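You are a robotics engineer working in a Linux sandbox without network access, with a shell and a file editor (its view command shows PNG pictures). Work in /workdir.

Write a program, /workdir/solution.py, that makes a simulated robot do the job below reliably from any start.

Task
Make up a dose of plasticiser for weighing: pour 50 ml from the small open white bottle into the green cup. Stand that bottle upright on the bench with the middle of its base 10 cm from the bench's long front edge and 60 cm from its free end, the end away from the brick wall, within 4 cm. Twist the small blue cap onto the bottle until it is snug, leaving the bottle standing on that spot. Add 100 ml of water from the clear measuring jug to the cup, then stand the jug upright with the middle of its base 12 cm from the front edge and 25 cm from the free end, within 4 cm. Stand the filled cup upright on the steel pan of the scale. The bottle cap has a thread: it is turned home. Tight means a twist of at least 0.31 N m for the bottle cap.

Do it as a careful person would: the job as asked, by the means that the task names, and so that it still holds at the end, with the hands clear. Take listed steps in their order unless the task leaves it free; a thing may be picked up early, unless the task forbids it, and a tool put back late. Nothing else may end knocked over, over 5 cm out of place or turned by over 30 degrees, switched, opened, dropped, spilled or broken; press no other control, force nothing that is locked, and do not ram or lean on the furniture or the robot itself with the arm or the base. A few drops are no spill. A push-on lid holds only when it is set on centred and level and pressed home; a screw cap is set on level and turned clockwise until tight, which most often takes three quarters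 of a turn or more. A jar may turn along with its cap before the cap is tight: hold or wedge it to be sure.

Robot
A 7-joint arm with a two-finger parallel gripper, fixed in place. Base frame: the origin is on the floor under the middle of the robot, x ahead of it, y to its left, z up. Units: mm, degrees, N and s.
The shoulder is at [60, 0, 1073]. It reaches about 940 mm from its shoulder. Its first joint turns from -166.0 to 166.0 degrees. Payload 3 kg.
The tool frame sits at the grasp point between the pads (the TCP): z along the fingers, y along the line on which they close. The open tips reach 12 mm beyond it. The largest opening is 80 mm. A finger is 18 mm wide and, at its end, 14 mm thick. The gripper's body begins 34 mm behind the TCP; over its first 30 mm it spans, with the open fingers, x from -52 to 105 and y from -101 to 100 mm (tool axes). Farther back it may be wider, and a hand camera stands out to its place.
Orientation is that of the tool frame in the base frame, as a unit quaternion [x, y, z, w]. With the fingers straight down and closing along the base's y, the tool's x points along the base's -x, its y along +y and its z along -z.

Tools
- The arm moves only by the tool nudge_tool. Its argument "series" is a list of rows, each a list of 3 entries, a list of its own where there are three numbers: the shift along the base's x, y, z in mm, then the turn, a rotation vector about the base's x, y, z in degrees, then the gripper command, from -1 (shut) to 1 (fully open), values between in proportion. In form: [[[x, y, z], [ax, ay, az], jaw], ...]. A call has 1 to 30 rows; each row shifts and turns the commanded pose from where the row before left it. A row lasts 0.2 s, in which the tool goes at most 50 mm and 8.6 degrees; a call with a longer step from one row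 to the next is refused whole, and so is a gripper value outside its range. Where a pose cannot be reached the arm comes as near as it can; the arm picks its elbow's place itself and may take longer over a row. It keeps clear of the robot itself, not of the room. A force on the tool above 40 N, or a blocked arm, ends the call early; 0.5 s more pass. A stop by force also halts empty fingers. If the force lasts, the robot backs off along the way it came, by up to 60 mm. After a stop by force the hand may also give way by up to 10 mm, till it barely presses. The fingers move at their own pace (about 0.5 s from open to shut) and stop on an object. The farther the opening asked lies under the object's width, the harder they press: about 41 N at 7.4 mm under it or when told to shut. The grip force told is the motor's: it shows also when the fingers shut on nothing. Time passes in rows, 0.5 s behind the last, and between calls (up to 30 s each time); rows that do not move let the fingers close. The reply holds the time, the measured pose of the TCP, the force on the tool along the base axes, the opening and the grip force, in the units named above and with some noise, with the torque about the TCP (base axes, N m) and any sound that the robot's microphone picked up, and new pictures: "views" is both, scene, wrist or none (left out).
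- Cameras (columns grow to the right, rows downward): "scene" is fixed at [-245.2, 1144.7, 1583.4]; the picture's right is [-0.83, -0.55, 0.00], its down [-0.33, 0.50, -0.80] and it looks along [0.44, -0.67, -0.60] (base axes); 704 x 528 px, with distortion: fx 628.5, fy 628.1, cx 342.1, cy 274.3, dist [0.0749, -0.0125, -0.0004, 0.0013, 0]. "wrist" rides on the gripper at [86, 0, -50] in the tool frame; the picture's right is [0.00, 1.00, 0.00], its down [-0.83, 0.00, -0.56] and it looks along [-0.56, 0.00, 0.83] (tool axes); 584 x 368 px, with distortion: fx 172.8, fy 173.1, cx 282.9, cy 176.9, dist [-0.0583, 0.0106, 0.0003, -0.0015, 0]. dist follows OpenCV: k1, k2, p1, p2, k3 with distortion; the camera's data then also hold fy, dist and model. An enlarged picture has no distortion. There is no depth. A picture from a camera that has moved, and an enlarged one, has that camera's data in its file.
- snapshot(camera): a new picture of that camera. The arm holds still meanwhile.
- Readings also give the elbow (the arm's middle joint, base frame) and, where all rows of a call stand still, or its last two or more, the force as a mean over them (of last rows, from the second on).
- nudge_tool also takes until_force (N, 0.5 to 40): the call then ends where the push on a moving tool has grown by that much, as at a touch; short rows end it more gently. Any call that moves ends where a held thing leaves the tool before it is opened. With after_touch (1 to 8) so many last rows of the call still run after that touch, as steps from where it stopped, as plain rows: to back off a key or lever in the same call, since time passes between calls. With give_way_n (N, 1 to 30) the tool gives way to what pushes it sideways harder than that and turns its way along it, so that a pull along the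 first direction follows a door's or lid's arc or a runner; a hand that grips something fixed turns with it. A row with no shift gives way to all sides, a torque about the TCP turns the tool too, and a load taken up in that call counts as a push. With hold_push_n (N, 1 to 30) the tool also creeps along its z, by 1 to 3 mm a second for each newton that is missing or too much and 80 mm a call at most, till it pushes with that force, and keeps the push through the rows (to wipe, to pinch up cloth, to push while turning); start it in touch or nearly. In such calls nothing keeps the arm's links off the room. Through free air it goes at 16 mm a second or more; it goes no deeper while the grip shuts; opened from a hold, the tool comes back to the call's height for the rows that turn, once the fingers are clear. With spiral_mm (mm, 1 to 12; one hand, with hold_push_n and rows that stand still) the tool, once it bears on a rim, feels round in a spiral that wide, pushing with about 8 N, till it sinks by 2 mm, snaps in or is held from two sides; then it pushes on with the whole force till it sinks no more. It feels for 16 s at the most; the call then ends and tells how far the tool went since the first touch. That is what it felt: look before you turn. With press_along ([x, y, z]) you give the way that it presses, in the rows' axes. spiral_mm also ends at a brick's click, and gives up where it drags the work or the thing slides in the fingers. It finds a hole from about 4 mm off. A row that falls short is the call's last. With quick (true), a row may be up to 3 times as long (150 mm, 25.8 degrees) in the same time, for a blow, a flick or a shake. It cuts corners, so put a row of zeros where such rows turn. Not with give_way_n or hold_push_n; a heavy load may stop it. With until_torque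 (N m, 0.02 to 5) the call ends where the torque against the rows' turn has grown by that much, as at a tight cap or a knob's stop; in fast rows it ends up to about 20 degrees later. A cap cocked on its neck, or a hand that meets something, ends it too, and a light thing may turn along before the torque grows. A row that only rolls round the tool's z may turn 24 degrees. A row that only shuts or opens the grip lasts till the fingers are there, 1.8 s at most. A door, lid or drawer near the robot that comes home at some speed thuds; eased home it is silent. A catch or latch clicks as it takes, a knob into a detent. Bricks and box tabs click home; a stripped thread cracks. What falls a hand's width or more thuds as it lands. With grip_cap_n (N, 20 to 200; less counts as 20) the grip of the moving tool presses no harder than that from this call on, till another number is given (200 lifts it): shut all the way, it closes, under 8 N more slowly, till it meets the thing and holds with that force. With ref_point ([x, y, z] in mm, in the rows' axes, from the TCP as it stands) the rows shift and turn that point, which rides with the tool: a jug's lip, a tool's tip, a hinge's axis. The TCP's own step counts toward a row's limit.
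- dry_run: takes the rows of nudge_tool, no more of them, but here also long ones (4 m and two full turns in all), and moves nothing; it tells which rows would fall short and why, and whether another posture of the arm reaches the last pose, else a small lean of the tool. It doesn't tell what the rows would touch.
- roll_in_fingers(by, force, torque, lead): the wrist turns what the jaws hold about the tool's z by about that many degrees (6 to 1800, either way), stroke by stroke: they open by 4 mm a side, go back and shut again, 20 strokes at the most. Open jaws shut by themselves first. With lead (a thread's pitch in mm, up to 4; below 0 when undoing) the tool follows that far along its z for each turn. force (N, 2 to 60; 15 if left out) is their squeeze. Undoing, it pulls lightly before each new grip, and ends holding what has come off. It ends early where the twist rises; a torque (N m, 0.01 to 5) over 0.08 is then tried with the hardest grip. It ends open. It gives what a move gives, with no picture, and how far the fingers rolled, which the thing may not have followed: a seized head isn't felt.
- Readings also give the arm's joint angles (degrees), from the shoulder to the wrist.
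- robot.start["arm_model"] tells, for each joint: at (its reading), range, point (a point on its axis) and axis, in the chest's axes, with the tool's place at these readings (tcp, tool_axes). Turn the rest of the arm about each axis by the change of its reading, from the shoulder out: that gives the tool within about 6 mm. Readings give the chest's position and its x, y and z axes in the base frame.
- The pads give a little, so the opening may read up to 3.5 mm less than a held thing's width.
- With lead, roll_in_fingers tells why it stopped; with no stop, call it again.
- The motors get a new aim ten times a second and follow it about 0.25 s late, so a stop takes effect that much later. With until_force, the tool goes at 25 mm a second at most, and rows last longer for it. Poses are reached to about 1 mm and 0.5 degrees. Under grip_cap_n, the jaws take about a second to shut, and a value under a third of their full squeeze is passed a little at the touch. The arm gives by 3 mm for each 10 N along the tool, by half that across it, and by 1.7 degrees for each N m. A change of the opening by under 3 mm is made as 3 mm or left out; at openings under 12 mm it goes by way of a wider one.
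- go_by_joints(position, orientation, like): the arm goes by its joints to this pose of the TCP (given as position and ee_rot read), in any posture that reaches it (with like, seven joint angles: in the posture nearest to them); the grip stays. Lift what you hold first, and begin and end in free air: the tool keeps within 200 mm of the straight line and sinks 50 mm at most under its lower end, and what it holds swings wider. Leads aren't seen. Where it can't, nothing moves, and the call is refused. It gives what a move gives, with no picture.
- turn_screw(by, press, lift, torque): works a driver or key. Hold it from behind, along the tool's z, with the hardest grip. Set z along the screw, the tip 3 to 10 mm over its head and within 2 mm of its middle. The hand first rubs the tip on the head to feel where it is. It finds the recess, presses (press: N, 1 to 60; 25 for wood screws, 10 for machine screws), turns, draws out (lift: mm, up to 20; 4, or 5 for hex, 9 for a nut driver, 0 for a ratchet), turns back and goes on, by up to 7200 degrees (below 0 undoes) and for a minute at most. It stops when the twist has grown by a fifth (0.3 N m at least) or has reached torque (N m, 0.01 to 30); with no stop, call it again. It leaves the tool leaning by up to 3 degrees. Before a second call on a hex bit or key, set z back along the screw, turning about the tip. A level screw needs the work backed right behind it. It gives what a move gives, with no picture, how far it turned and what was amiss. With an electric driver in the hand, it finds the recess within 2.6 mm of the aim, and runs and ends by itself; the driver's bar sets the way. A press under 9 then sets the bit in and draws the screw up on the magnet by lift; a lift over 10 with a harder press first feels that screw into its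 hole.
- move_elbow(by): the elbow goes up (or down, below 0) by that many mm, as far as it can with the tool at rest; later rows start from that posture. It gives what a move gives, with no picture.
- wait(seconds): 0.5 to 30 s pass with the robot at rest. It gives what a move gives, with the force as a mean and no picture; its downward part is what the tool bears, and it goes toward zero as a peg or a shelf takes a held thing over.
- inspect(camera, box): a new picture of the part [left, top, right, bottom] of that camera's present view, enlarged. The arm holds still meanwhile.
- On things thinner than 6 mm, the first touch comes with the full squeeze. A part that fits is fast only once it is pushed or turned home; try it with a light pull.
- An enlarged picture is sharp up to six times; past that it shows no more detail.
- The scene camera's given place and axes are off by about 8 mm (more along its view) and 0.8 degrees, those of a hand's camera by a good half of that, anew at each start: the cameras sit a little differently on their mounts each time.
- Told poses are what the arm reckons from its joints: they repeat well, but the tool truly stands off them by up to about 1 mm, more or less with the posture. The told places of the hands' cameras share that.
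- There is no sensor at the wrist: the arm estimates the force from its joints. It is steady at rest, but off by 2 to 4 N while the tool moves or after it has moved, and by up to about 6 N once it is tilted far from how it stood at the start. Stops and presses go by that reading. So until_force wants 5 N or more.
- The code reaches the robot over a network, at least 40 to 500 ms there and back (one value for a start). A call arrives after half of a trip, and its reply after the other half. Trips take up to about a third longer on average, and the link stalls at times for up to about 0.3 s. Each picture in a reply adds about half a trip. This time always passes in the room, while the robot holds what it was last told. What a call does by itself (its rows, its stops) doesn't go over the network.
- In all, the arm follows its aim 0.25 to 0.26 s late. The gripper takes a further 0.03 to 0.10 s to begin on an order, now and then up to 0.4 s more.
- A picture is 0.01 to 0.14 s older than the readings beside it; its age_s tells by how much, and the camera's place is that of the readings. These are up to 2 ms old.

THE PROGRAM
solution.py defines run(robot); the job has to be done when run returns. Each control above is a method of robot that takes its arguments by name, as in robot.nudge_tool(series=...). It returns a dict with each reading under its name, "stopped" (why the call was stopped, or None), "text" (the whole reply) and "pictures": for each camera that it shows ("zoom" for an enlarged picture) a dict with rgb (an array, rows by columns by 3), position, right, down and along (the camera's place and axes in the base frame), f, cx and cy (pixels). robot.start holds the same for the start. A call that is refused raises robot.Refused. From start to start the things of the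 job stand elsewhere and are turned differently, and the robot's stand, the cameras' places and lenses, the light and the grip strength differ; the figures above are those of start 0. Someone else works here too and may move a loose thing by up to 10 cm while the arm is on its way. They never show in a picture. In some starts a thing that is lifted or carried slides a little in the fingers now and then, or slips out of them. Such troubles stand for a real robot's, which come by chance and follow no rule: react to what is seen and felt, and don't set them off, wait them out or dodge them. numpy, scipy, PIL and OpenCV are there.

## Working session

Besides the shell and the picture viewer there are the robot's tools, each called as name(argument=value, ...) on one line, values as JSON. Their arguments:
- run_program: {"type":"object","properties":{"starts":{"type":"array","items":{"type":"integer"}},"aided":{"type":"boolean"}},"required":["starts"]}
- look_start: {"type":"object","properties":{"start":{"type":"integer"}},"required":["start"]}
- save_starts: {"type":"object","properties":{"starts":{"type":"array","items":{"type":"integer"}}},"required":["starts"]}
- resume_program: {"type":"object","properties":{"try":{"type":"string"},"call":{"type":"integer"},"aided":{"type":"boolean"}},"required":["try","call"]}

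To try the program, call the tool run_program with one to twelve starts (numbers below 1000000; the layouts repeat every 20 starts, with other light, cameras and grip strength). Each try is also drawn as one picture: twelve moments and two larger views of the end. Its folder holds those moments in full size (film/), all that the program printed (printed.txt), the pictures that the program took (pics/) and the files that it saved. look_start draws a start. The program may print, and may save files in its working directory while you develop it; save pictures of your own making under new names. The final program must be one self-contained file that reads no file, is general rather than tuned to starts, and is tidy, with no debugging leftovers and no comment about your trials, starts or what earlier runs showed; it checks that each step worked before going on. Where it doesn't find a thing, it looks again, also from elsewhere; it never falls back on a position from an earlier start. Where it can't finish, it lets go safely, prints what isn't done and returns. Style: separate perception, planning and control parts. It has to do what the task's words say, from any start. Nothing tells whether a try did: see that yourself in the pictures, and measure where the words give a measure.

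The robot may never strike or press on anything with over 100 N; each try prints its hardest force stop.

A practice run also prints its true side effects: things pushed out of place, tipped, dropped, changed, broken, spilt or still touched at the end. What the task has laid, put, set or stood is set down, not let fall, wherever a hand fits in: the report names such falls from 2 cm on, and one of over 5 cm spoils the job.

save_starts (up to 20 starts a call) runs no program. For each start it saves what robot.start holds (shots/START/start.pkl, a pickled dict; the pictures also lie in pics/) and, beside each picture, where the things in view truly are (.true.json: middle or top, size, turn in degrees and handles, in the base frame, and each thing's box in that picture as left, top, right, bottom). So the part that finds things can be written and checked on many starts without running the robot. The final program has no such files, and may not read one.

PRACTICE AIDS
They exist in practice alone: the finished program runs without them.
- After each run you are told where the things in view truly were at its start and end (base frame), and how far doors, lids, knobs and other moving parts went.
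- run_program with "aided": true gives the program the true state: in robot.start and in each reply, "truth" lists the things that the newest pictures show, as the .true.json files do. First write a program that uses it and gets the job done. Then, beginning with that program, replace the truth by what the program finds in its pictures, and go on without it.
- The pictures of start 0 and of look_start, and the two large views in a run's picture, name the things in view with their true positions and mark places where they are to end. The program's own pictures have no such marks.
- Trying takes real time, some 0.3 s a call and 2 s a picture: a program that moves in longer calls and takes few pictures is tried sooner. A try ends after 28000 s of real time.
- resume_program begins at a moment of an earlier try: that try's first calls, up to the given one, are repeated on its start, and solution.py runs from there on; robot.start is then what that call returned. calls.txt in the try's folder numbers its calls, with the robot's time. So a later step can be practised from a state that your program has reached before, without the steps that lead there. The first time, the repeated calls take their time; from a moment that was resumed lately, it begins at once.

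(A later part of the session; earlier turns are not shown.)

```bash
cd /workdir; cat src/30_plan.py src/35_manoeuvre.py
```

```text
# ======================================================================================
# Planning
# ======================================================================================

LINKS = ((0, 333, 0), (0, 0, -90), (0, 316, 90), (82.5, 0, 90), (-82.5, 384, -90), (0, 0, 90), (88, 0, 90))
JOINT_SIGN = np.array([1, 1, 1, -1, 1, -1, 1.0])
JOINT_ZERO = np.radians([0, 0, 0, 0, 0, 180, 45])
JOINT_RANGE = np.radians([[-164, 164], [-99, 99], [-164, 164], [6, 174], [-164, 164], [-33, 179], [-209, 119]])
ARM_FOOT = np.array([60.0, 0.0, 740.0])
STAND_POLE = np.array([-160.0, 170.0])
WRIST_TO_TCP = pose([0, 0, 207], [0, 0, 135])
WRIST_CAMERA = pose([86, 0, -50], [0, -34.3, 0]) @ pose(turn=[0, 0, 90])

# Balls (x, y, z, radius) that cover the arm, by the frame that carries them; frame 7 is the tool.
ARM_BALLS = {
    2: [[0, 0, -90, 65], [82, 45, 0, 62]],
    3: [[0, 0, 45, 62], [-82, 90, 0, 62]],
    4: [[0, 0, -220, 60], [0, 65, -140, 45], [0, 90, -70, 42], [0, 80, 0, 54], [0, 20, 0, 54]],
    5: [[0, 0, 0, 56], [88, 35, 0, 50], [88, -15, 0, 50]],
    6: [[0, 0, 75, 48], [45, 45, 82, 32]],
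}
HAND_BALLS = np.array([[x, y, z, 22.0] for x in (-11, 11) for y in (-81, -40, 0, 40, 81) for z in (-55, -90)]
                      + [[86, 0, -55, 24], [52, 0, -78, 16], [-35, 0, -75, 20]], float)
FINGER_BALLS = np.array([[0, 7, 3, 10], [0, 10, -12, 11], [0, 15, -26, 13]], float)

GOOD_JOINT_MARGIN = 20.0
GOOD_CLEARANCE = 25.0
LEAST_SAFETY = 0.12


def chain(joints):
    """Frames of the seven links and the tool for a batch of postures: (n, 8, 4, 4)."""
    angles = np.atleast_2d(joints) * JOINT_SIGN + JOINT_ZERO
    frames = np.empty((len(angles), 8, 4, 4))
    frame = pose(ARM_FOOT)
    for index, (reach, rise, twist) in enumerate(LINKS):
        ct, st = np.cos(np.radians(twist)), np.sin(np.radians(twist))
        c, s = np.cos(angles[:, index]), np.sin(angles[:, index])
        link = np.zeros((len(angles), 4, 4))
        link[:, 0, 0], link[:, 0, 1], link[:, 0, 3] = c, -s, reach
        link[:, 1, 0], link[:, 1, 1], link[:, 1, 2], link[:, 1, 3] = s * ct, c * ct, -st, -st * rise
        link[:, 2, 0], link[:, 2, 1], link[:, 2, 2], link[:, 2, 3] = s * st, c * st, ct, ct * rise
        link[:, 3, 3] = 1.0
        frame = frames[:, index] = frame @ link
    frames[:, 7] = frame @ WRIST_TO_TCP
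    return frames


def step_toward(joints, targets, damping=1e-4):
    """One least-motion step of each posture toward its tool pose, and the miss before it."""
    frames = chain(joints)
    tool = frames[:, 7]
    axes = frames[:, :7, :3, 2] * JOINT_SIGN[:, None]
    levers = (tool[:, None, :3, 3] - frames[:, :7, :3, 3]) / 1000.0
    columns = np.concatenate([np.cross(axes, levers), axes], 2)
    miss = np.concatenate([(targets[..., :3, 3] - tool[:, :3, 3]) / 1000.0,
                           np.radians(turn_between(tool, targets))], 1)
    gram = np.swapaxes(columns, 1, 2) @ columns + damping * np.eye(6)
    step = (columns @ np.linalg.solve(gram, miss[..., None]))[..., 0]
    step *= np.minimum(1.0, 0.5 / (np.abs(step).max(1, keepdims=True) + 1e-9))
    return joints + step, np.linalg.norm(miss, axis=1)


def joint_margin(joints):
    return np.degrees(np.minimum(joints - JOINT_RANGE[:, 0], JOINT_RANGE[:, 1] - joints).min(-1))


def postures(targets):
    """Different elbow-up postures that reach these tool poses: (index of the pose, joints)."""
    seeds = np.radians([[swing, 10, -swing, 110, roll, 70, 0] for swing in (-45, 0, 45) for roll in (-100, 0, 100)])
    index = np.repeat(np.arange(len(targets)), len(seeds))
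    joints = np.tile(seeds, (len(targets), 1))
    offset = targets[index, :3, 3] - 207.0 * targets[index, :3, 2] - ARM_FOOT
    joints[:, 0] += np.arctan2(offset[:, 1], offset[:, 0])
    across = np.swapaxes(chain(joints)[:, 7, :3, :3], 1, 2) @ targets[index, :3, :3]
    joints[:, 6] += np.arctan2(across[:, 1, 0] - across[:, 0, 1], across[:, 0, 0] + across[:, 1, 1])
    for _ in range(25):
        joints, miss = step_toward(joints, targets[index], 1e-3)
    middle = JOINT_RANGE.mean(1)
    joints = middle + np.radians(wrap(np.degrees(joints - middle)))
    kept = []
    for i in np.flatnonzero((miss < 2e-3) & (joint_margin(joints) > 3.0) & (np.abs(joints[:, 2]) < 1.5)):
        if all(index[i] != index[k] or np.abs(joints[i] - joints[k]).max() > 0.4 for k in kept[-len(seeds):]):
            kept.append(i)
    return index[kept], joints[kept]


def body_balls(name):
    """Balls that cover a thing, in its own frame."""
    outline = OUTLINE[name]
    balls = []
    for height in np.linspace(12.0, max(HEIGHT[name] - 12.0, 12.0), max(1, int(HEIGHT[name] / 35))):
        radius = np.interp(height, outline[:, 1], outline[:, 0])
        balls += [[x, y, height, 14.0] for x, y, _ in circle(radius - 12.0, 8)]
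    if name == "jug":
        balls += [[-96.0, 0, height, 12.0] for height in (37, 70, 100, 128)] + [[JUG_SPOUT - 10, 0, 137, 11.0]]
    return np.array(balls)


class Planner:
    """Rates tool paths by how the arm would follow them, and finds safe ways through free air."""

    def __init__(self, scene):
        self.scene = scene

    def without(self, name):
        """A planner for when this thing has left its place."""
        scene = copy.copy(self.scene)
        scene.foot = {other: foot for other, foot in scene.foot.items() if other != name}
        return Planner(scene)

    def distance(self, points, ignore=()):
        """Distance of points from the furniture, the clutter and the job's things."""
        scene = self.scene
        result = np.hypot(*(points[..., :2] - STAND_POLE).T).T - 50.0
        if scene.bench is None:
            return np.minimum(result, points[..., 2] - BENCH_Z - 200.0)
        local = scene.bench.local(points)
        far = 1e4
        if scene.pan is None:
            boxes = [(-far, far, 250.0, far, 110.0), (-far, far, 450.0, far, 300.0), (-far, far, 640.0, far, 425.0)]
        else:
            u, v, _ = scene.bench.local(scene.pan)
            boxes = [(-far, far, v - 300, far, 60.0),            # the row of bricks and tools
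                     (u - 130, u + 45, v - 297, far, 86.0),      # the brush in that row
                     (u - 165, u + 165, v - 205, far, 106.0),    # the scale
                     (u + 175, far, v - 90, far, 300.0),         # the pump and the control box
                     (-far, u - 180, v + 60, far, 275.0),        # the spray bottle
                     (-far, far, v + 115, far, 425.0)]           # the scale's display
        boxes.append((-far, -300.0, -far, far, far))             # the rack beyond the free end
        if "bench" not in ignore:
            boxes.append((0.0, far, 0.0, far, 0.0))
        for u0, u1, v0, v1, top in boxes:
            du = np.maximum(np.maximum(u0 - local[..., 0], local[..., 0] - u1), 0.0)
            dv = np.maximum(np.maximum(v0 - local[..., 1], local[..., 1] - v1), 0.0)
            dz = np.maximum(local[..., 2] - top, 0.0)
            result = np.minimum(result, np.sqrt(du * du + dv * dv + dz * dz))
        for name, foot in scene.foot.items():
            if name in ignore:
                continue
            posts = [(foot, OUTLINE[name], HEIGHT[name] + (6.0 if name == "bottle" else 0.0))]
            if name == "jug":
                spout = heading(scene.yaw[name])
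                posts += [(foot - 92.0 * spout, np.array([[13.0, 0.0]]), JUG_HANDLE_Z[1]),
                          (foot + 50.0 * spout, np.array([[0.0, 110.0], [21.0, 145.0]]), HEIGHT[name])]
            for centre, outline, top in posts:
                offset = points - centre
                side = np.hypot(offset[..., 0], offset[..., 1]) - np.interp(offset[..., 2], outline[:, 1], outline[:, 0])
                result = np.minimum(result, np.hypot(np.maximum(side, 0.0), np.maximum(offset[..., 2] - top, 0.0)))
        return result

    def clearance(self, joints, opening, load=None, touching=()):
        """Least room round the arm, hand and load; hand and load may touch what is named."""
        frames = chain(joints)

        def placed(frame, balls):
            balls = np.asarray(balls, float)
            return balls[:, :3] @ np.swapaxes(frames[:, frame, :3, :3], 1, 2) + frames[:, None, frame, :3, 3], balls[:, 3]

        def from_own_body(centres):
            offset = centres - ARM_FOOT
            return np.hypot(np.hypot(offset[..., 0], offset[..., 1]), np.maximum(offset[..., 2] - 350.0, 0.0)) - 115.0

        held = tuple(name for name in touching if name not in ("bench", "pan"))
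        fingers = FINGER_BALLS + [0.0, opening / 2, 0.0, 0.0]
        groups = [(frame, balls, ()) for frame, balls in ARM_BALLS.items()]
        groups += [(7, HAND_BALLS, held), (7, np.vstack([fingers, fingers * [1, -1, 1, 1]]), touching)]
        if load is not None:
            groups.append((7, load, touching))
        room = np.full(len(frames), np.inf)
        for frame, balls, ignore in groups:
            centres, radii = placed(frame, balls)
            distance = self.distance(centres, ignore)
            if frame >= 5:
                distance = np.minimum(distance, from_own_body(centres))
            room = np.minimum(room, (distance - radii).min(1))
        return room

    def follow(self, joints, paths, opening, load=None, touching=()):
        """Let each posture follow its path (n, steps, 4, 4). Gives safety (1 is ample), end joints, travel."""
        joints = np.array(np.atleast_2d(joints))
        safety, travel = np.ones(len(joints)), np.zeros(len(joints))
        for step in range(paths.shape[1]):
            live = np.flatnonzero(safety > -1.0)
            if not len(live):
                break
            now = joints[live]
            for _ in range(3):
                now, miss = step_toward(now, paths[live, step])
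            stride = np.degrees(np.abs(now - joints[live]).max(1))
            safety[live] = np.min([safety[live], joint_margin(now) / GOOD_JOINT_MARGIN,
                                   (np.degrees(now[:, 3]) - 30.0) / GOOD_JOINT_MARGIN,
                                   self.clearance(now, opening, load, touching) / GOOD_CLEARANCE,
                                   (40.0 - stride) / 20.0, np.where(miss < 4e-3, 1.0, -2.0)], axis=0)
            joints[live] = now
            travel[live] += stride
        return safety, joints, travel

    def sweep(self, start, ends, opening, load=None):
        """Safety of straight moves in joint space from one posture to each of several."""
        ends = np.atleast_2d(ends)
        shares = np.linspace(0.0, 1.0, 25)[1:, None, None]
        way = (start + shares * (ends - start)).reshape(-1, 7)
        room = self.clearance(way, opening, load).reshape(len(shares), -1).min(0)
        return np.minimum(1.0, room / min(GOOD_CLEARANCE, max(self.clearance(start, opening, load)[0], 5.0)))

    def way(self, start, end, opening):
        """Postures to pass through from one posture to another, or None."""
        if self.sweep(start, end, opening)[0] > 0.95:
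            return [end]
        vias = np.array([(1 - share) * start + share * end for share in (0.25, 0.5, 0.75)
                         for _ in range(6)])
        vias[:, 1] -= np.radians(np.tile([10, 20, 30, 10, 20, 0], 3))
        vias[:, 3] -= np.radians(np.tile([10, 20, 30, 30, 45, 20], 3))
        safety = np.minimum(self.sweep(start, vias, opening), self.sweep(end, vias, opening))
        safety[joint_margin(vias) < 3.0] = -1.0
        best = int(np.argmax(safety))
        return [vias[best], end] if safety[best] > 0.6 else None

    def best_way(self, start, ends, merits, opening):
        """Which of these postures to take, by their merit and the way there: (index, way) or None."""
        costs = np.degrees(np.abs(ends - start) * [1, 1, 1, 1, 1, 1, 0.3]).max(1) / 600.0
        for index in np.argsort(costs - merits)[:8]:
            way = self.way(start, ends[index], opening) if merits[index] > LEAST_SAFETY else None
            if way is not None:
                return index, way
        return None

    def way_to_view(self, start, camera, target, opening, unlike=()):
        """A way to a posture with the hand's camera at one point and aimed at another, or None."""
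        yaws = np.arange(0.0, 360.0, 20.0)
        index, ends = postures(np.array([view_pose(camera, target, yaw) for yaw in yaws]))
        if not len(index):
            return None
        merits = np.min([np.ones(len(ends)), joint_margin(ends) / GOOD_JOINT_MARGIN,
                         self.clearance(ends, opening) / GOOD_CLEARANCE], axis=0)
        for yaw in unlike:
            merits *= 1.0 - 0.3 * np.cos(np.radians(yaws[index] - yaw) / 2) ** 4
        choice = self.best_way(start, ends, merits, opening)
        return choice and choice[1]


def view_pose(camera, target, yaw):
    """The tool's pose that aims the hand's camera at a target, the picture's down being toward yaw."""
    return aimed_pose(camera, target - camera, heading(yaw)) @ pose(turn=[0, 0, -90]) @ np.linalg.inv(WRIST_CAMERA)


def key_path(keys, held, step=35.0, turn=9.0):
    """Tool paths (n, steps, 4, 4) that take a held thing through key stances (n, keys, 5)."""
    keys = np.asarray(keys, float)
    pieces = []
    for index in range(keys.shape[1] - 1):
        change = keys[:, index + 1] - keys[:, index]
        count = max(np.linalg.norm(change[:, :3], axis=1).max() / step, np.abs(change[:, 3:]).max() / turn)
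        shares = np.linspace(0.0, 1.0, int(np.ceil(count + 1e-6)) + 1)[1:, None]
        pieces.append(keys[:, index, None] + shares * change[:, None])
    return stance(np.concatenate(pieces, 1)) @ np.linalg.inv(held)


def load_balls(name, held):
    balls = body_balls(name)
    return np.column_stack([carried(held, balls[:, :3]), balls[:, 3]])


# ---- grips, and the ways that the held things take

LIP = {"bottle": 16.0, "jug": JUG_SPOUT}
POUR_TILTS = {"bottle": (44.0, 96.0), "jug": (40.0, 86.0)}      # from where the lip is kept over the cup; the most
CARRY_HEIGHT = 115.0
GAUGE_HEIGHT = 330.0                # of the camera
YAW_STEP = 15.0

# A way to take a thing up: how good it is, the grip, the thing's yaw, the posture at the hover, where it is to go.
Plan = collections.namedtuple("Plan", "merit grip yaw hover goal")


class Grip:
    """A way to hold a thing: the tool's pose and its way in, both in the thing's frame."""

    def __init__(self, name, tool, way_in, opening, gap, gauges=()):
        self.name = name
        self.held = np.linalg.inv(tool)
        self.way_in = np.array(way_in, float)       # offsets from the grasp, the farthest first
        self.opening = opening                      # on the way in
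        self.gap = gap                              # least and most opening that means a hold
        self.gauges = gauges                        # (tilt, offset of the cup from the camera) with a free view

    def tool_at(self, key, offset=(0.0, 0.0, 0.0)):
        return stance(key) @ pose(offset) @ np.linalg.inv(self.held)

    def entry(self, keys, step=30.0):
        """Tool paths from the hover to the grasp for things at these stances."""
        corners = np.vstack([self.way_in, np.zeros(3)])
        offsets = [corners[:1]] + [np.linspace(a, b, int(np.linalg.norm(b - a) / step) + 2)[1:]
                                   for a, b in zip(corners, corners[1:])]
        return np.stack([self.tool_at(keys, offset) for offset in np.vstack(offsets)], -3)

    def rate(self, planner, joints, keys, touching=()):
        """How the arm would follow as it carries the thing through key stances."""
        return planner.without(self.name).follow(joints, key_path(keys, self.held), np.mean(self.gap),
                                                 load_balls(self.name, self.held), touching)


def bottle_grip():
    """Round the body, from the side; the bottle pours away from the hand."""
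    return Grip("bottle", aimed_pose([-7.0, 0.0, 80.0], [1.0, 0.0, -0.2126], UP), [[-70, 0, 120], [-70, 0, 0]],
                80.0, (62.0, 74.0), [(44.0, np.array([0.0, side * 160.0, 0.0])) for side in (-1, 1)])


def rim_grip(name, angle, side, slant=0.0, depth=12.0):
    """A pinch of the wall from above, at this angle round the rim, the hand slanted along the wall."""
    (low, _), (high, height) = OUTLINE[name]
    lean = (high - low) / height
    outward, along = heading(angle), side * heading(angle + 90.0)
    tool = aimed_pose((high - 1.0 - lean * depth) * outward + (height - depth) * UP, -UP - lean * outward, along)
    tool = tool @ pose(turn=[0.0, slant, 0.0])
    back = -tool[:3, 2]
    return Grip(name, tool, [100.0 * back + 30.0 * outward * (name == "cup"), 35.0 * back], 30.0, (0.6, 7.0),
                [(0.0, 145.0 * outward - 40.0 * along)])


def cap_grip():
    return Grip("cap", aimed_pose([0.0, 0.0, 13.5], -UP, heading(0.0)), [[0, 0, 90], [0, 0, 35]], 58.0, (33.0, 40.0))


def upright_key(foot, yaw, lift=0.0):
    return np.r_[foot + lift * UP, yaw, 0.0]


def merit_of(safety, travel):
    return safety - travel / 3000.0


def entries(planner, grip, keys, lift):
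    """Ways to take a thing up from these stances: (index of the stance, hover posture, safety, lifted posture)."""
    keys = np.array(keys)
    paths = grip.entry(keys)
    index, hover = postures(paths[:, 0])
    if not len(index):
        return index, hover, np.zeros(0), hover
    safety, joints, _ = planner.follow(hover, paths[index], grip.opening, touching=(grip.name, "bench"))
    lifts = np.stack([keys[index], keys[index] + [0.0, 0.0, lift, 0.0, 0.0]], 1)
    lift_safety, joints, _ = planner.follow(joints, key_path(lifts, grip.held), grip.opening, touching=(grip.name, "bench"))
    return index, hover, np.minimum(safety, lift_safety), joints


def safest(safety, joints, keep):
    """Indices of the few safest postures."""
    order = np.argsort(-safety - joint_margin(joints) / 1000.0)[:keep]
    return order[safety[order] >= safety[order[0]] - 0.25]


def transfers(key, goal, yaw, height):
    """Key stances from where a thing is held to just over its goal: straight, coming down early, and bowed."""
    top = max(key[2], BENCH_Z + height)
    start, end, over = np.r_[key[:2], top, key[3:]], np.r_[goal[:2], top, yaw, 0.0], upright_key(goal, yaw, 30.0)
    middle = (start + end) / 2.0
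    bow = np.r_[130.0 * heading(bearing(middle[:3] - ARM_FOOT)), 0.0, 0.0]
    return [[key, start, np.r_[middle[:4], 0.0], end, over],
            [key, start, middle, np.r_[(middle[:3] + end[:3]) / 2.0, end[3:]], over],
            [key, start, middle + bow, end, over]]


def placings(planner, grip, joints, keys, goal, height):
    """For each posture and stance the best way to put the held thing down: (merits, key stances)."""
    turns = np.arange(-150.0, 151.0, YAW_STEP * 2)
    paths = np.array([path for key in keys for turn in turns for path in transfers(key, goal, key[3] + turn, height)])
    index = np.repeat(np.arange(len(keys)), len(paths) // len(keys))
    safety, joints, travel = grip.rate(planner, joints[index], paths)
    yaws = paths[:, -1, 3]
    stands = np.array([upright_key(goal, yaw) for yaw in yaws])
    leave = planner.without(grip.name).follow(joints, grip.entry(stands)[:, ::-1], grip.opening, touching=("bench",))[0]
    if grip.name == "jug":
        handles = goal - JUG_HANDLE[1] * heading(yaws) + 40.0 * UP
        leave = np.minimum(leave, planner.distance(handles, ("jug", "bench")) / 60.0)
    merit = merit_of(np.minimum(safety, leave), travel).reshape(len(keys), -1)
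    return merit.max(1), paths[np.arange(len(keys)) * merit.shape[1] + merit.argmax(1)]


# ---- pouring

def pour_key(name, cup, yaw, tilt):
    """The stance that holds the lip as low over the cup as the vessel's side allows."""
    height = HEIGHT[name]
    heights = np.linspace(0.0, height, 60)
    radii = np.interp(heights, OUTLINE[name][:, 1], OUTLINE[name][:, 0])
    radii = np.maximum(radii, LIP[name] - 0.6 * (height - heights))
    c, s = np.cos(np.radians(tilt)), np.sin(np.radians(tilt))
    ahead, above = radii * c + heights * s, heights * c - radii * s
    back = 12.0 + ahead[-1]
    outside = np.maximum(back - ahead - OUTLINE["cup"][-1, 0], 0.0)
    room = 18.0
    needed = HEIGHT["cup"] + np.sqrt(np.maximum(room ** 2 - outside ** 2, 0.0)) - above
    lift = max(needed[outside < room].max(), 30.0 - above.min())
    return np.r_[cup - back * heading(yaw) + lift * UP, yaw, tilt]


class Pouring:
    """The stances of a vessel that pours into the cup, and the search for good headings for them."""

    def __init__(self, planner, grip, goal):
        self.planner, self.grip, self.goal = planner, grip, goal
        self.low, self.high = POUR_TILTS[grip.name]

    @property
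    def cup(self):
        return self.planner.scene.foot["cup"]

    def gauge_key(self, yaw, side):
        """The stance from which the camera looks past the vessel into the cup."""
        tilt, offset = self.grip.gauges[side]
        key = np.array([0.0, 0.0, 0.0, yaw, tilt])
        camera = (self.grip.tool_at(key) @ WRIST_CAMERA)[:3, 3]
        key[:3] = self.cup + GAUGE_HEIGHT * UP - carried(pose(turn=[0, 0, yaw]), offset) - camera
        return key

    def to_gauge(self, key, yaw, side):
        gauge = self.gauge_key(yaw, side)
        return [key, np.r_[key[:2], max(key[2], gauge[2]), key[3:]], gauge]

    def tilting(self, yaw, start, end, count=None):
        tilts = np.linspace(start, end, count or int(abs(end - start) / 6.0) + 2)
        return [pour_key(self.grip.name, self.cup, yaw, tilt) for tilt in tilts]

    def dip(self, yaw, side, tilt):
        """From the gauging stance to pouring at this tilt."""
        gauge, keys = self.gauge_key(yaw, side), self.tilting(yaw, self.low, tilt)
        return [gauge, np.r_[keys[0][:2], max(gauge[2], keys[0][2]), keys[0][3:]]] + keys

    def headings(self, joints, keys, keep=12):
        """The best of all ways on from these postures and stances: (merit, which of them, yaw, side)."""
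        options = list(itertools.product(range(len(keys)), np.arange(-180.0, 181.0, YAW_STEP), range(len(self.grip.gauges))))
        options = [(i, keys[i, 3] + turn, side) for i, turn, side in options]
        safety, joints, travel = self.grip.rate(self.planner, joints[[i for i, _, _ in options]],
                                                [self.to_gauge(keys[i], yaw, side) for i, yaw, side in options])
        good = np.flatnonzero(safety >= min(safety.max(), LEAST_SAFETY))
        dip_safety, _, dip_travel = self.grip.rate(self.planner, joints[good],
                                                   [self.dip(*options[i][1:], self.high) for i in good], ("cup",))
        merit = merit_of(np.minimum(safety[good], dip_safety), travel[good] + dip_travel)
        best = np.argsort(-merit)[:keep]
        gauges = np.array([self.gauge_key(*options[i][1:]) for i in good[best]])
        merit = np.minimum(merit[best], 0.1 + placings(self.planner, self.grip, joints[good[best]], gauges,
                                                       self.goal, CARRY_HEIGHT)[0])
        return (merit.max(),) + options[good[best[np.argmax(merit)]]]

    def pickings(self, yaws):
        """The best way to pick the vessel up with one of these yaws: (merit, yaw, posture at the hover)."""
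        foot = self.planner.scene.foot[self.grip.name]
        index, hover, safety, joints = entries(self.planner, self.grip, [upright_key(foot, yaw) for yaw in yaws], CARRY_HEIGHT)
        if not len(index):
            return -np.inf, 0.0, None
        good = safest(safety, joints, 10)
        merit, which, _, _ = self.headings(joints[good], np.array([upright_key(foot, yaws[i], CARRY_HEIGHT) for i in index[good]]))
        return min(merit, safety[good[which]]), yaws[index[good[which]]], hover[good[which]]


def vessel_plans(planner, name, goal):
    """Ways to take up a vessel for pouring."""
    if name == "bottle":
        options = [(bottle_grip(), np.arange(0.0, 360.0, YAW_STEP))]
    else:
        options = [(rim_grip(name, side * angle, side), [planner.scene.yaw[name]]) for angle in (90.0, 135.0) for side in (1, -1)]
    plans = []
    for grip, yaws in options:
        merit, yaw, hover = Pouring(planner, grip, goal).pickings(yaws)
        plans.append(Plan(merit, grip, yaw, hover, goal))
    return plans


# ---- the cup and the cap

CUP_CARRY_HEIGHT = 200.0
CAP_CARRY_HEIGHT = 215.0
STROKE = (-125.0, 25.0)             # the last joint's angles between which the cap is turned


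def cup_plans(planner, goals):
    """Ways to take up the cup for one of these goals, the first liked best."""
    foot, yaws = planner.scene.foot["cup"], np.arange(0.0, 360.0, 20.0)
    plans = []
    for slant, side in itertools.product((0.0, 20.0), (1, -1)):
        grip = rim_grip("cup", 0.0, side, slant)
        index, hover, safety, joints = entries(planner, grip, [upright_key(foot, yaw) for yaw in yaws], CUP_CARRY_HEIGHT)
        if not len(index):
            continue
        good = safest(safety, joints, 24)
        keys = np.array([upright_key(foot, yaws[i], CUP_CARRY_HEIGHT) for i in index[good]])
        for goal in goals:
            merit = np.minimum(safety[good], placings(planner, grip, joints[good], keys, goal, CUP_CARRY_HEIGHT)[0])
            best = good[np.argmax(merit)]
            liking = 1.0 - slant / 70.0 - np.linalg.norm(goal - goals[0]) / 200.0
            plans.append(Plan(merit.max() * liking, grip, yaws[index[best]], hover[best], goal))
            if merit.max() > 0.9:
                break
        if max(plan.merit for plan in plans) > 0.72:
            break
    return plans


def cap_plans(planner):
    """Ways to take up the cap that leave room for a second grip a quarter turn on."""
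    foot, yaws, grip = planner.scene.foot["cap"], np.arange(0.0, 360.0, YAW_STEP), cap_grip()
    index, hover, safety, joints = entries(planner, grip, [upright_key(foot, yaw) for yaw in yaws], 25.0)
    if not len(index):
        return []
    keys = [[upright_key(foot, yaws[i] + turn, lift) for turn, lift in ((0, 25), (90, 25), (90, 0), (90, 60))]
            for i in index]
    turn_safety, joints, _ = planner.follow(joints, key_path(keys, grip.held), grip.opening, touching=("cap", "bench"))
    merit = np.minimum(safety, turn_safety) - np.abs(np.degrees(joints[:, 6]) - np.mean(STROKE)) / 1000.0
    return [Plan(merit[i], grip, yaws[index[i]], hover[i], None) for i in np.argsort(-merit)[:4]]


def free_spot(planner, name, spot):
    """The place near a spot that leaves a thing room: (place, room)."""
    places = spot + np.vstack([np.zeros((1, 3))] + [circle(radius, 16) for radius in (7.0, 14.0, 21.0)])
    balls = body_balls(name)[:8 * max(1, int(HEIGHT[name] / 35))]
    room = (planner.distance(places[:, None] + balls[:, :3], (name, "bench")) - balls[:, 3]).min(1)
    best = np.argmax(np.minimum(room, 35.0) - 0.5 * np.linalg.norm(places - spot, axis=1))
    return places[best], room[best]
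```

```bash
cd /workdir; cat src/40_control.py src/45_observer.py src/50_job.py; cat solution.py
```

```text
# ======================================================================================
# Control
# ======================================================================================

OPEN = 80.0
SHUT = 0.0


class Arm:
    """Moves the tool along paths and keeps track of the commanded pose."""

    def __init__(self, robot):
        self.robot = robot
        self.reading = robot.start
        self.aim = self.tool
        self.opening = robot.start["finger_gap"] if robot.start["gripper_force"] < 5.0 else SHUT

    @property
    def tool(self):
        return pose(self.reading["position"], Rotation.from_quat(self.reading["ee_rot"]).as_rotvec(degrees=True))

    @property
    def joints(self):
        return np.radians(self.reading["joint angles"])

    @property
    def gap(self):
        return self.reading["finger_gap"]

    def send(self, poses, **options):
        """One row for each pose. Gives why the call ended early, or None."""
        jaw = float(np.clip(self.opening / 40.0 - 1.0, -1.0, 1.0))
        before = np.concatenate([self.aim[None], poses[:-1]])
        shifts, turns = poses[:, :3, 3] - before[:, :3, 3], turn_between(before, poses)
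        rows = [[shift.round(3).tolist(), turn.round(3).tolist(), jaw] for shift, turn in zip(shifts, turns)]
        self.reading = self.robot.nudge_tool(series=rows, **options)
        cut = self.reading["stopped"] or ("out of reach" if "out of reach" in self.reading["text"] else None)
        self.aim = self.tool if cut or "hold_push_n" in options else poses[-1].copy()
        return cut

    def glide(self, path, speed=150.0, turn_speed=30.0):
        """Follow a path with a soft start and stop."""
        path = np.concatenate([self.aim[None], np.reshape(path, (-1, 4, 4))])
        spans = np.maximum(np.linalg.norm(np.diff(path[:, :3, 3], axis=0), axis=1) / speed,
                           np.linalg.norm(turn_between(path[:-1], path[1:]), axis=1) / turn_speed)
        clock = np.concatenate([[0.0], np.cumsum(spans + 1e-6)])
        calls = int(np.ceil(clock[-1] / 5.4))
        count = int(np.ceil(clock[-1] / calls / 0.2)) + (2 if clock[-1] > 0.3 else 0)
        weights = np.minimum(1.0, np.minimum(np.arange(1, count + 1), np.arange(count, 0, -1)) / 3.0)
        for call in range(calls):
            times = (call + np.cumsum(weights) / weights.sum()) * clock[-1] / calls
            place = np.interp(times, clock, np.arange(len(path)))
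            piece = np.minimum(place.astype(int), len(path) - 2)
            cut = self.send(blend(path[piece], path[piece + 1], place - piece))
            if cut:
                raise Trouble(f"a move was cut short ({cut})")

    def shift(self, offset, speed=100.0):
        self.glide(pose(offset) @ self.aim, speed)

    def press(self, offset, force=6.0, step=2.0):
        """Creep along an offset until the tool meets something; tells whether it did."""
        count = int(np.clip(np.ceil(np.linalg.norm(offset) / step), 1, 30))
        path = blend(self.aim, pose(offset) @ self.aim, np.arange(1, count + 1) / count)
        return self.send(path, until_force=force) is not None

    def grip(self, opening, **options):
        self.opening = opening
        self.send(np.stack([self.aim] * 2), **options)

    def swing(self, way):
        """Go by the joints through these postures, in hops short enough to stay on the planned way."""
        for end in way:
            start = self.joints
            hops = int(np.ceil(np.abs(end - start).max() / np.radians(70.0) + 1e-6))
            for hop in range(1, hops + 1):
                joints = start + (end - start) * hop / hops
                target = chain(joints)[0, 7]
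                self.reading = self.robot.go_by_joints(
                    position=target[:3, 3].tolist(), like=np.degrees(joints).tolist(),
                    orientation=Rotation.from_matrix(target[:3, :3]).as_quat().tolist())
                self.aim = self.tool
                if self.reading["stopped"]:
                    raise Trouble(f"a move was cut short ({self.reading['stopped']})")

    def rest(self, seconds):
        self.reading = self.robot.wait(seconds=float(seconds))


class Observer:
    """Takes the hand's camera to where it can see, and keeps the scene up to date."""

    LOOK_HEIGHT = 370.0
    ALONG_THE_BENCH = (250.0, 500.0, 750.0, 1000.0)

    def __init__(self, arm, planner):
        self.arm, self.planner, self.scene = arm, planner, planner.scene
        self.mount = Mount()
        self.camera = self.view_of(arm.robot.start["pictures"]["wrist"])
        self.in_tool = np.linalg.inv(arm.tool) @ self.camera.told
        self.yaws = []

    def view_of(self, picture):
        return View(picture, self.mount, self.arm.tool, self.arm.gap)

    def wide(self):
        return self.view_of(self.arm.robot.snapshot(camera="wrist")["pictures"]["wrist"])

    def enlarged(self, low, high):
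        size = np.array(self.camera.hidden.shape[::-1])
        half = np.clip((np.clip(high, 0, size) - np.clip(low, 0, size)) / 2.0, size / 12.0, size / 2.0)
        middle = np.clip((np.clip(high, 0, size) + np.clip(low, 0, size)) / 2.0, half, size - half)
        box = np.round(np.r_[middle - half, middle + half]).astype(int).tolist()
        return self.view_of(self.arm.robot.inspect(camera="wrist", box=box)["pictures"]["zoom"])

    def doubled(self):
        """The middle of the picture, twice as large."""
        size = np.array(self.camera.hidden.shape[::-1])
        return self.enlarged(size * 0.24, size * 0.74)

    def close_up(self, points):
        self.camera.told = self.arm.tool @ self.in_tool
        pixels = self.camera.project(points)
        return self.enlarged(pixels.min(0) - 4.0, pixels.max(0) + 4.0)

    def close_up_of(self, name, foot, margin=16.0):
        extra = 40.0 * (name == "jug")
        return self.close_up(np.vstack([foot + circle(radius + margin + extra * (height > 0.0), 12) + height * UP
                                        for radius, height in OUTLINE[name]]))

    def go_to_view(self, camera, target):
        """Aim the camera at a target, turned otherwise than for the last looks; tells whether it could."""
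        way = self.planner.way_to_view(self.arm.joints, camera, target, self.arm.gap, self.yaws[-3:])
        if way is not None:
            self.arm.swing(way)
            self.yaws.append(bearing((self.arm.tool @ self.in_tool)[:3, 1]))
        return way is not None

    def go_over(self, place, height=LOOK_HEIGHT):
        """Look down on a place, from nearer to the robot if it must be."""
        inward = heading(bearing(ARM_FOOT - place))
        return any(self.go_to_view(place + (height + rise) * UP + back * inward, place)
                   for rise, back in ((0.0, 0.0), (0.0, 90.0), (60.0, -60.0), (0.0, 180.0)))

    # ---- the things of the job

    def confirm(self, name, foot, yaw=None, reach=8.0, held=None):
        """Take a close look where a thing should stand and note it if it does."""
        view = self.close_up_of(name, foot)
        if held is not None:
            view.hide(*held)
        foot, yaw, rating = fit_thing(view, name, foot, yaw, reach)
        seen = rating > LEAST_SUPPORT[name] and (name != "bottle" or self.scene.capped or has_dark_mouth(view, foot))
        if seen:
            self.scene.foot[name], self.scene.yaw[name] = foot, yaw
        return seen

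    def spot(self, name, view=None, held=None):
        """Seek a thing from where the arm is; tells whether it was seen."""
        scene = self.scene
        if name in scene.foot and self.confirm(name, scene.foot[name], held=held):
            return True
        view = view or self.wide()
        if held is not None:
            view.hide(*held)
        frame = scene.bench.frame if scene.bench else pose(BENCH_Z * UP)
        x, y, _ = carried(np.linalg.inv(frame), view.eye)
        ys = np.arange(10.0, 340.0, 2.0) if scene.bench else np.arange(y - 350.0, y + 350.0, 2.0)
        found = likely_feet(view, name, frame, np.arange(x - 350.0, x + 350.0, 2.0), ys)
        return any(self.confirm(name, foot, reach=12.0, held=held)
                   for foot, _, rating in found if rating > 0.6 * LEAST_SUPPORT[name])

    def locate(self, name):
        """Find a thing from above: where it was last seen, else anywhere along the bench."""
        scene = self.scene
        places = [scene.bench.point(u, 140.0) for u in self.ALONG_THE_BENCH]
        if name in scene.foot:
            places = [scene.foot[name]] + sorted(places, key=lambda place: np.linalg.norm(place - scene.foot[name]))
        for place in places:
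            if self.go_over(place) and self.spot(name):
                if np.linalg.norm(scene.foot[name] - place) < 60.0 or not self.go_over(scene.foot[name]) or self.spot(name):
                    return scene.foot[name]
        raise Trouble(f"the {name} is not to be seen")

    def check_others(self, name):
        """Follow up the other things in view that no longer stand where they stood."""
        view = self.wide()
        for other, foot in list(self.scene.foot.items()):
            shows = np.isfinite(view.sample("light", foot + circle(40.0, 8) + HEIGHT[other] * UP)).all()
            if other != name and shows and fit_thing(view, other, foot, self.scene.yaw.get(other))[2] < LEAST_SUPPORT[other]:
                self.spot(other, view)

    # ---- the first look round

    def find_cup(self):
        """Bring the camera over the cup, led by the start pictures or else by a look round."""
        level, span = pose(BENCH_Z * UP), np.arange(-900.0, 1000.0, 6.0)
        found = [each for view in (View(self.arm.robot.start["pictures"]["scene"]), self.camera)
                 for each in likely_feet(view, "cup", level, span, span)]
        places = [foot for foot, _, rating in sorted(found, key=lambda each: -each[2])[:2] if rating > 0.4]
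        around = bearing(self.arm.tool[:3, 3] - ARM_FOOT) + np.array([0.0, 50.0, -50.0, 100.0, -100.0])
        places += list(ARM_FOOT * [1.0, 1.0, 0.0] + BENCH_Z * UP + 430.0 * heading(around))
        for place in places:
            if self.go_over(place, 420.0) and self.spot("cup"):
                if np.linalg.norm(self.scene.foot["cup"] - place) < 100.0 or self.go_over(self.scene.foot["cup"], 420.0):
                    return
        raise Trouble("the cup is not to be seen")

    def find_bench(self):
        """Find the front edge from over the cup and follow it to the free end. Gives the pictures taken."""
        cup, views = self.scene.foot["cup"], []
        for _ in range(3):
            views += [self.doubled(), self.wide()]
            bench, rating = find_front(views[-1], cup)
            if rating > 0.4:
                break
            self.go_over(cup, 450.0)
        else:
            raise Trouble("the bench's front edge is not to be seen")
        self.scene.bench = Bench(bench.point(-900.0, 0.0), bench.yaw)
        for along in (-260.0, -400.0, -150.0, -520.0):
            if self.go_over(bench.point(along, 140.0), 390.0):
                views += [self.doubled(), self.wide()]
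                corner, rating = find_corner(views[-1:], bench)
                if rating > 0.53:
                    self.scene.bench = corner
                    return views
        raise Trouble("the bench's free end is not to be seen")

    def find_pan(self):
        bench = self.scene.bench
        for u, v, height in ((340.0, 260.0, 430.0), (450.0, 290.0, 440.0), (260.0, 230.0, 470.0)):
            if self.go_to_view(bench.point(u, v, height), bench.point(u, 520.0, PAN_Z - BENCH_Z)):
                pan, rating = find_pan([self.wide()], bench)
                if rating > 0.6:
                    self.scene.pan = pan
                    return
        raise Trouble("the scale's pan is not to be seen")

    def survey(self):
        """Find the bench, the pan and all things of the job, and learn how the camera sits."""
        scene = self.scene
        self.find_cup()
        views = self.find_bench()
        self.mount.learn(views[::2], scene.bench)
        self.spot("jug", views[-1])
        self.find_pan()
        for u, height in ((760.0, 390.0), (580.0, 310.0)):
            if self.go_over(scene.bench.point(u, 130.0), height):
                views += [self.doubled(), self.wide()]
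                self.mount.learn(views[-2:-1], scene.bench)
                for name in ("bottle", "cap"):
                    if name not in scene.foot:
                        self.spot(name, views[-1])
        scene.bench = refit_bench(views[1::2], scene.bench)
        for name in ("jug", "cap", "bottle"):
            if name not in scene.foot:
                self.locate(name)


# ======================================================================================
# The job
# ======================================================================================


class Lost(Trouble):
    """The thing is no longer in the fingers."""


class Handler:
    """Takes things up and puts them down, checking by eye and by touch."""

    def __init__(self, arm, observer, planner):
        self.arm, self.observer, self.planner, self.scene = arm, observer, planner, planner.scene
        self.grip = None        # how the hand holds something, if it does
        self.key = None         # that thing's stance

    def pick(self, name, planning):
        """Find a thing, take it up in the best way that planning offers and give that plan."""
        for _ in range(5):
            self.observer.locate(name)
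            self.observer.check_others(name)
            plans = [plan for plan in planning() if plan.hover is not None]
            choice = plans and self.planner.best_way(self.arm.joints, np.array([plan.hover for plan in plans]),
                                                     np.array([plan.merit for plan in plans]), self.arm.gap)
            if not choice:
                continue
            plan = plans[choice[0]]
            self.arm.grip(plan.grip.opening)
            self.arm.swing(choice[1])
            if self.take(plan.grip, plan.yaw):
                return plan
        raise Trouble(f"the {name} could not be taken up")

    def take(self, grip, yaw):
        """From the hover go in, grip and lift a little; back out if the thing has moved or isn't held."""
        arm, name = self.arm, grip.name
        planned, passed = self.scene.foot[name], []
        for offset in grip.way_in:
            passed.append(grip.tool_at(upright_key(self.scene.foot[name], yaw), offset))
            arm.glide(passed[-1], 120.0)
            seen = self.observer.confirm(name, self.scene.foot[name], yaw if name == "jug" else None)
            if not seen or np.linalg.norm(self.scene.foot[name] - planned) > 9.0:
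                break
            yaw = yaw + wrap(self.scene.yaw[name] - yaw) if name == "jug" else yaw
        else:
            key = upright_key(self.scene.foot[name], yaw)
            arm.glide(grip.tool_at(key, grip.way_in[-1]))
            if not arm.press(grip.tool_at(key)[:3, 3] - arm.aim[:3, 3], 9.0, 4.0) and self.close_on(grip, key):
                return True
            arm.grip(grip.opening)
        arm.glide(np.array(passed[::-1]), 120.0)
        return False

    def close_on(self, grip, key):
        """Shut the fingers and try the hold with a small lift."""
        self.arm.grip(SHUT)
        if not grip.gap[0] <= self.arm.gap <= grip.gap[1]:
            return False
        self.grip, self.key = grip, key
        try:
            self.carry([key + [0.0, 0.0, 12.0, 0.0, 0.0]], 30.0)
        except Lost:
            return False
        del self.scene.foot[grip.name]
        return True

    def carry(self, keys, speed=130.0, turn_speed=28.0):
        """Take the held thing through key stances."""
        keys = np.array([self.key] + list(keys))
        try:
            self.arm.glide(key_path(keys[None], self.grip.held, 20.0, 4.0)[0], speed, turn_speed)
            self.key = keys[-1]
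        except Trouble:
            self.key = key_of(self.arm.tool @ self.grip.held, self.key[3])
            raise
        finally:
            self.check_hold()

    def check_hold(self):
        if self.arm.gap < self.grip.gap[0]:
            name, self.grip = self.grip.name, None
            self.scene.foot[name] = np.r_[self.key[:2], BENCH_Z]
            raise Lost(f"the {name} slipped out of the fingers")

    @property
    def held(self):
        """The held thing's name and its present pose."""
        return self.grip.name, self.arm.tool @ self.grip.held

    def watch_hold(self):
        """Look how the thing sits in the fingers and allow for any slide. Tells whether it has slid."""
        name, frame = self.held
        top = [circle(radius + 14.0, 12) + height * UP for radius, height in OUTLINE[name][-2 - (name == "bottle"):]]
        view = self.observer.close_up(carried(frame, np.vstack(top[name in ("jug", "cup"):])))
        held, rating = fit_held(view, name, self.arm.tool, self.grip.held)
        print("   held", name, round(rating, 2), (held @ np.linalg.inv(self.grip.held))[:3, 3].round(1), turn_between(self.grip.held, held).round(1))
        return False

    def put_down(self, goal, height):
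        """Carry the held thing to a goal, set it down and draw the hand back."""
        arm, grip = self.arm, self.grip
        merits, paths = placings(self.planner, grip, arm.joints[None], self.key[None], goal, height)
        if merits[0] < 0.0:
            raise Trouble(f"there is no free way for the {grip.name}")
        self.carry(paths[0, 1:])
        self.watch_hold()
        self.set_down(goal[2])

    def set_down(self, level):
        """Lower the held thing until it stands, let go and draw the hand back."""
        arm, grip = self.arm, self.grip
        self.carry([np.r_[self.key[:2], level + 14.0, self.key[3], 0.0]], 50.0)
        if not arm.press(-30.0 * UP, 8.0, 1.5):
            raise Trouble(f"the {grip.name} found nothing to stand on")
        foot = np.r_[(arm.tool @ grip.held)[:2, 3], level]
        arm.grip(grip.opening)
        self.scene.foot[grip.name], self.scene.yaw[grip.name] = foot, self.key[3]
        self.grip = None
        turned = stance(upright_key(np.zeros(3), self.key[3]))
        arm.glide(np.array([pose(carried(turned, offset)) @ arm.aim for offset in grip.way_in[::-1]]), 100.0)
import sys,traceback
sys.path.insert(0,'/workdir/dev')
from world import *
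from base import Log
np.set_printoptions(precision=2,suppress=True,linewidth=200)
def run(robot):
    robot=Log(robot)
    try: go(robot)
    except Exception: print(traceback.format_exc()[-900:])
    finally: robot.save()
def go(robot):
    arm=Arm(robot); sc=Scene(); pl=Planner(sc); ob=Observer(arm,pl); h=Handler(arm,ob,pl)
    ob.survey(); T=start_scene(robot)
    print('t',arm.reading['t'],'mount',ob.mount.error,'bench',T.bench.local(sc.bench.point(0,0))[:2],wrap(sc.bench.yaw-T.bench.yaw),{k:(v-T.foot[k])[:2] for k,v in sc.foot.items()},(sc.pan-T.pan)[:2])
    for name,spot,tilts in (('bottle',BOTTLE_SPOT,[70,74,77,80,82,84,85,85,86,87]),('jug',JUG_SPOT,[55,60,64,67,70,72,72,74,76])):
        goal=free_spot(pl,name,sc.bench.point(*spot))[0]
        plan=h.pick(name,lambda:vessel_plans(pl,name,goal)); h.watch_hold()
        h.carry([h.key*[1,1,0,1,1]+[0,0,BENCH_Z+CARRY_HEIGHT,0,0]])
        P=Pouring(pl,h.grip,goal); m,_,yaw,side=P.headings(arm.joints[None],h.key[None])
        h.carry(P.to_gauge(h.key,yaw,side)[1:])
        def gauge():
            h.watch_hold()
            ok=ob.confirm('cup',sc.foot['cup'],held=h.held if name=='bottle' else None)
            v=ob.close_up_of('cup',sc.foot['cup'],4.); c,_,r=fit_thing(v,'cup',sc.foot['cup']); l=read_level(v,c)
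            print('  gauge',ok,c,round(r,2),round(l,2),round(cup_volume(l),1),'t',arm.reading['t'],'call',len(robot.log)); return cup_volume(l)
        v0=gauge()
        for tilt in tilts:
            path=P.dip(yaw,side,tilt-5); h.carry(path[1:]); h.carry(P.tilting(yaw,tilt-5,tilt),turn_speed=8.)
            F=[]
            for _ in range(7): arm.rest(1.); F.append(arm.reading['force'][2]); txt=arm.reading['text']
            ob.wide()
            h.carry(P.tilting(yaw,tilt,tilt-5)+path[::-1])
            print(name,tilt,[ (r.get('mean force') or r['force'])[2] for n,k,r in robot.log[-12:] if n=='wait'])
            if gauge()-v0>(48 if name=='bottle' else 98): break
        h.put_down(goal,CARRY_HEIGHT)
        ob.locate('cup'); ob.locate(name); print('placed',sc.bench.local(sc.foot[name]))
    print(txt)
    plan=h.pick('cup',lambda:cup_plans(pl,[sc.pan-o*heading(sc.bench.yaw+90) for o in (0,20,40,55)])); h.watch_hold()
    h.put_down(plan.goal,CUP_CARRY_HEIGHT)
    b=sc.bench; ob.go_to_view(b.point(340,330,400),b.point(340,700,300)); ob.doubled()
    print('t',arm.reading['t'])
```

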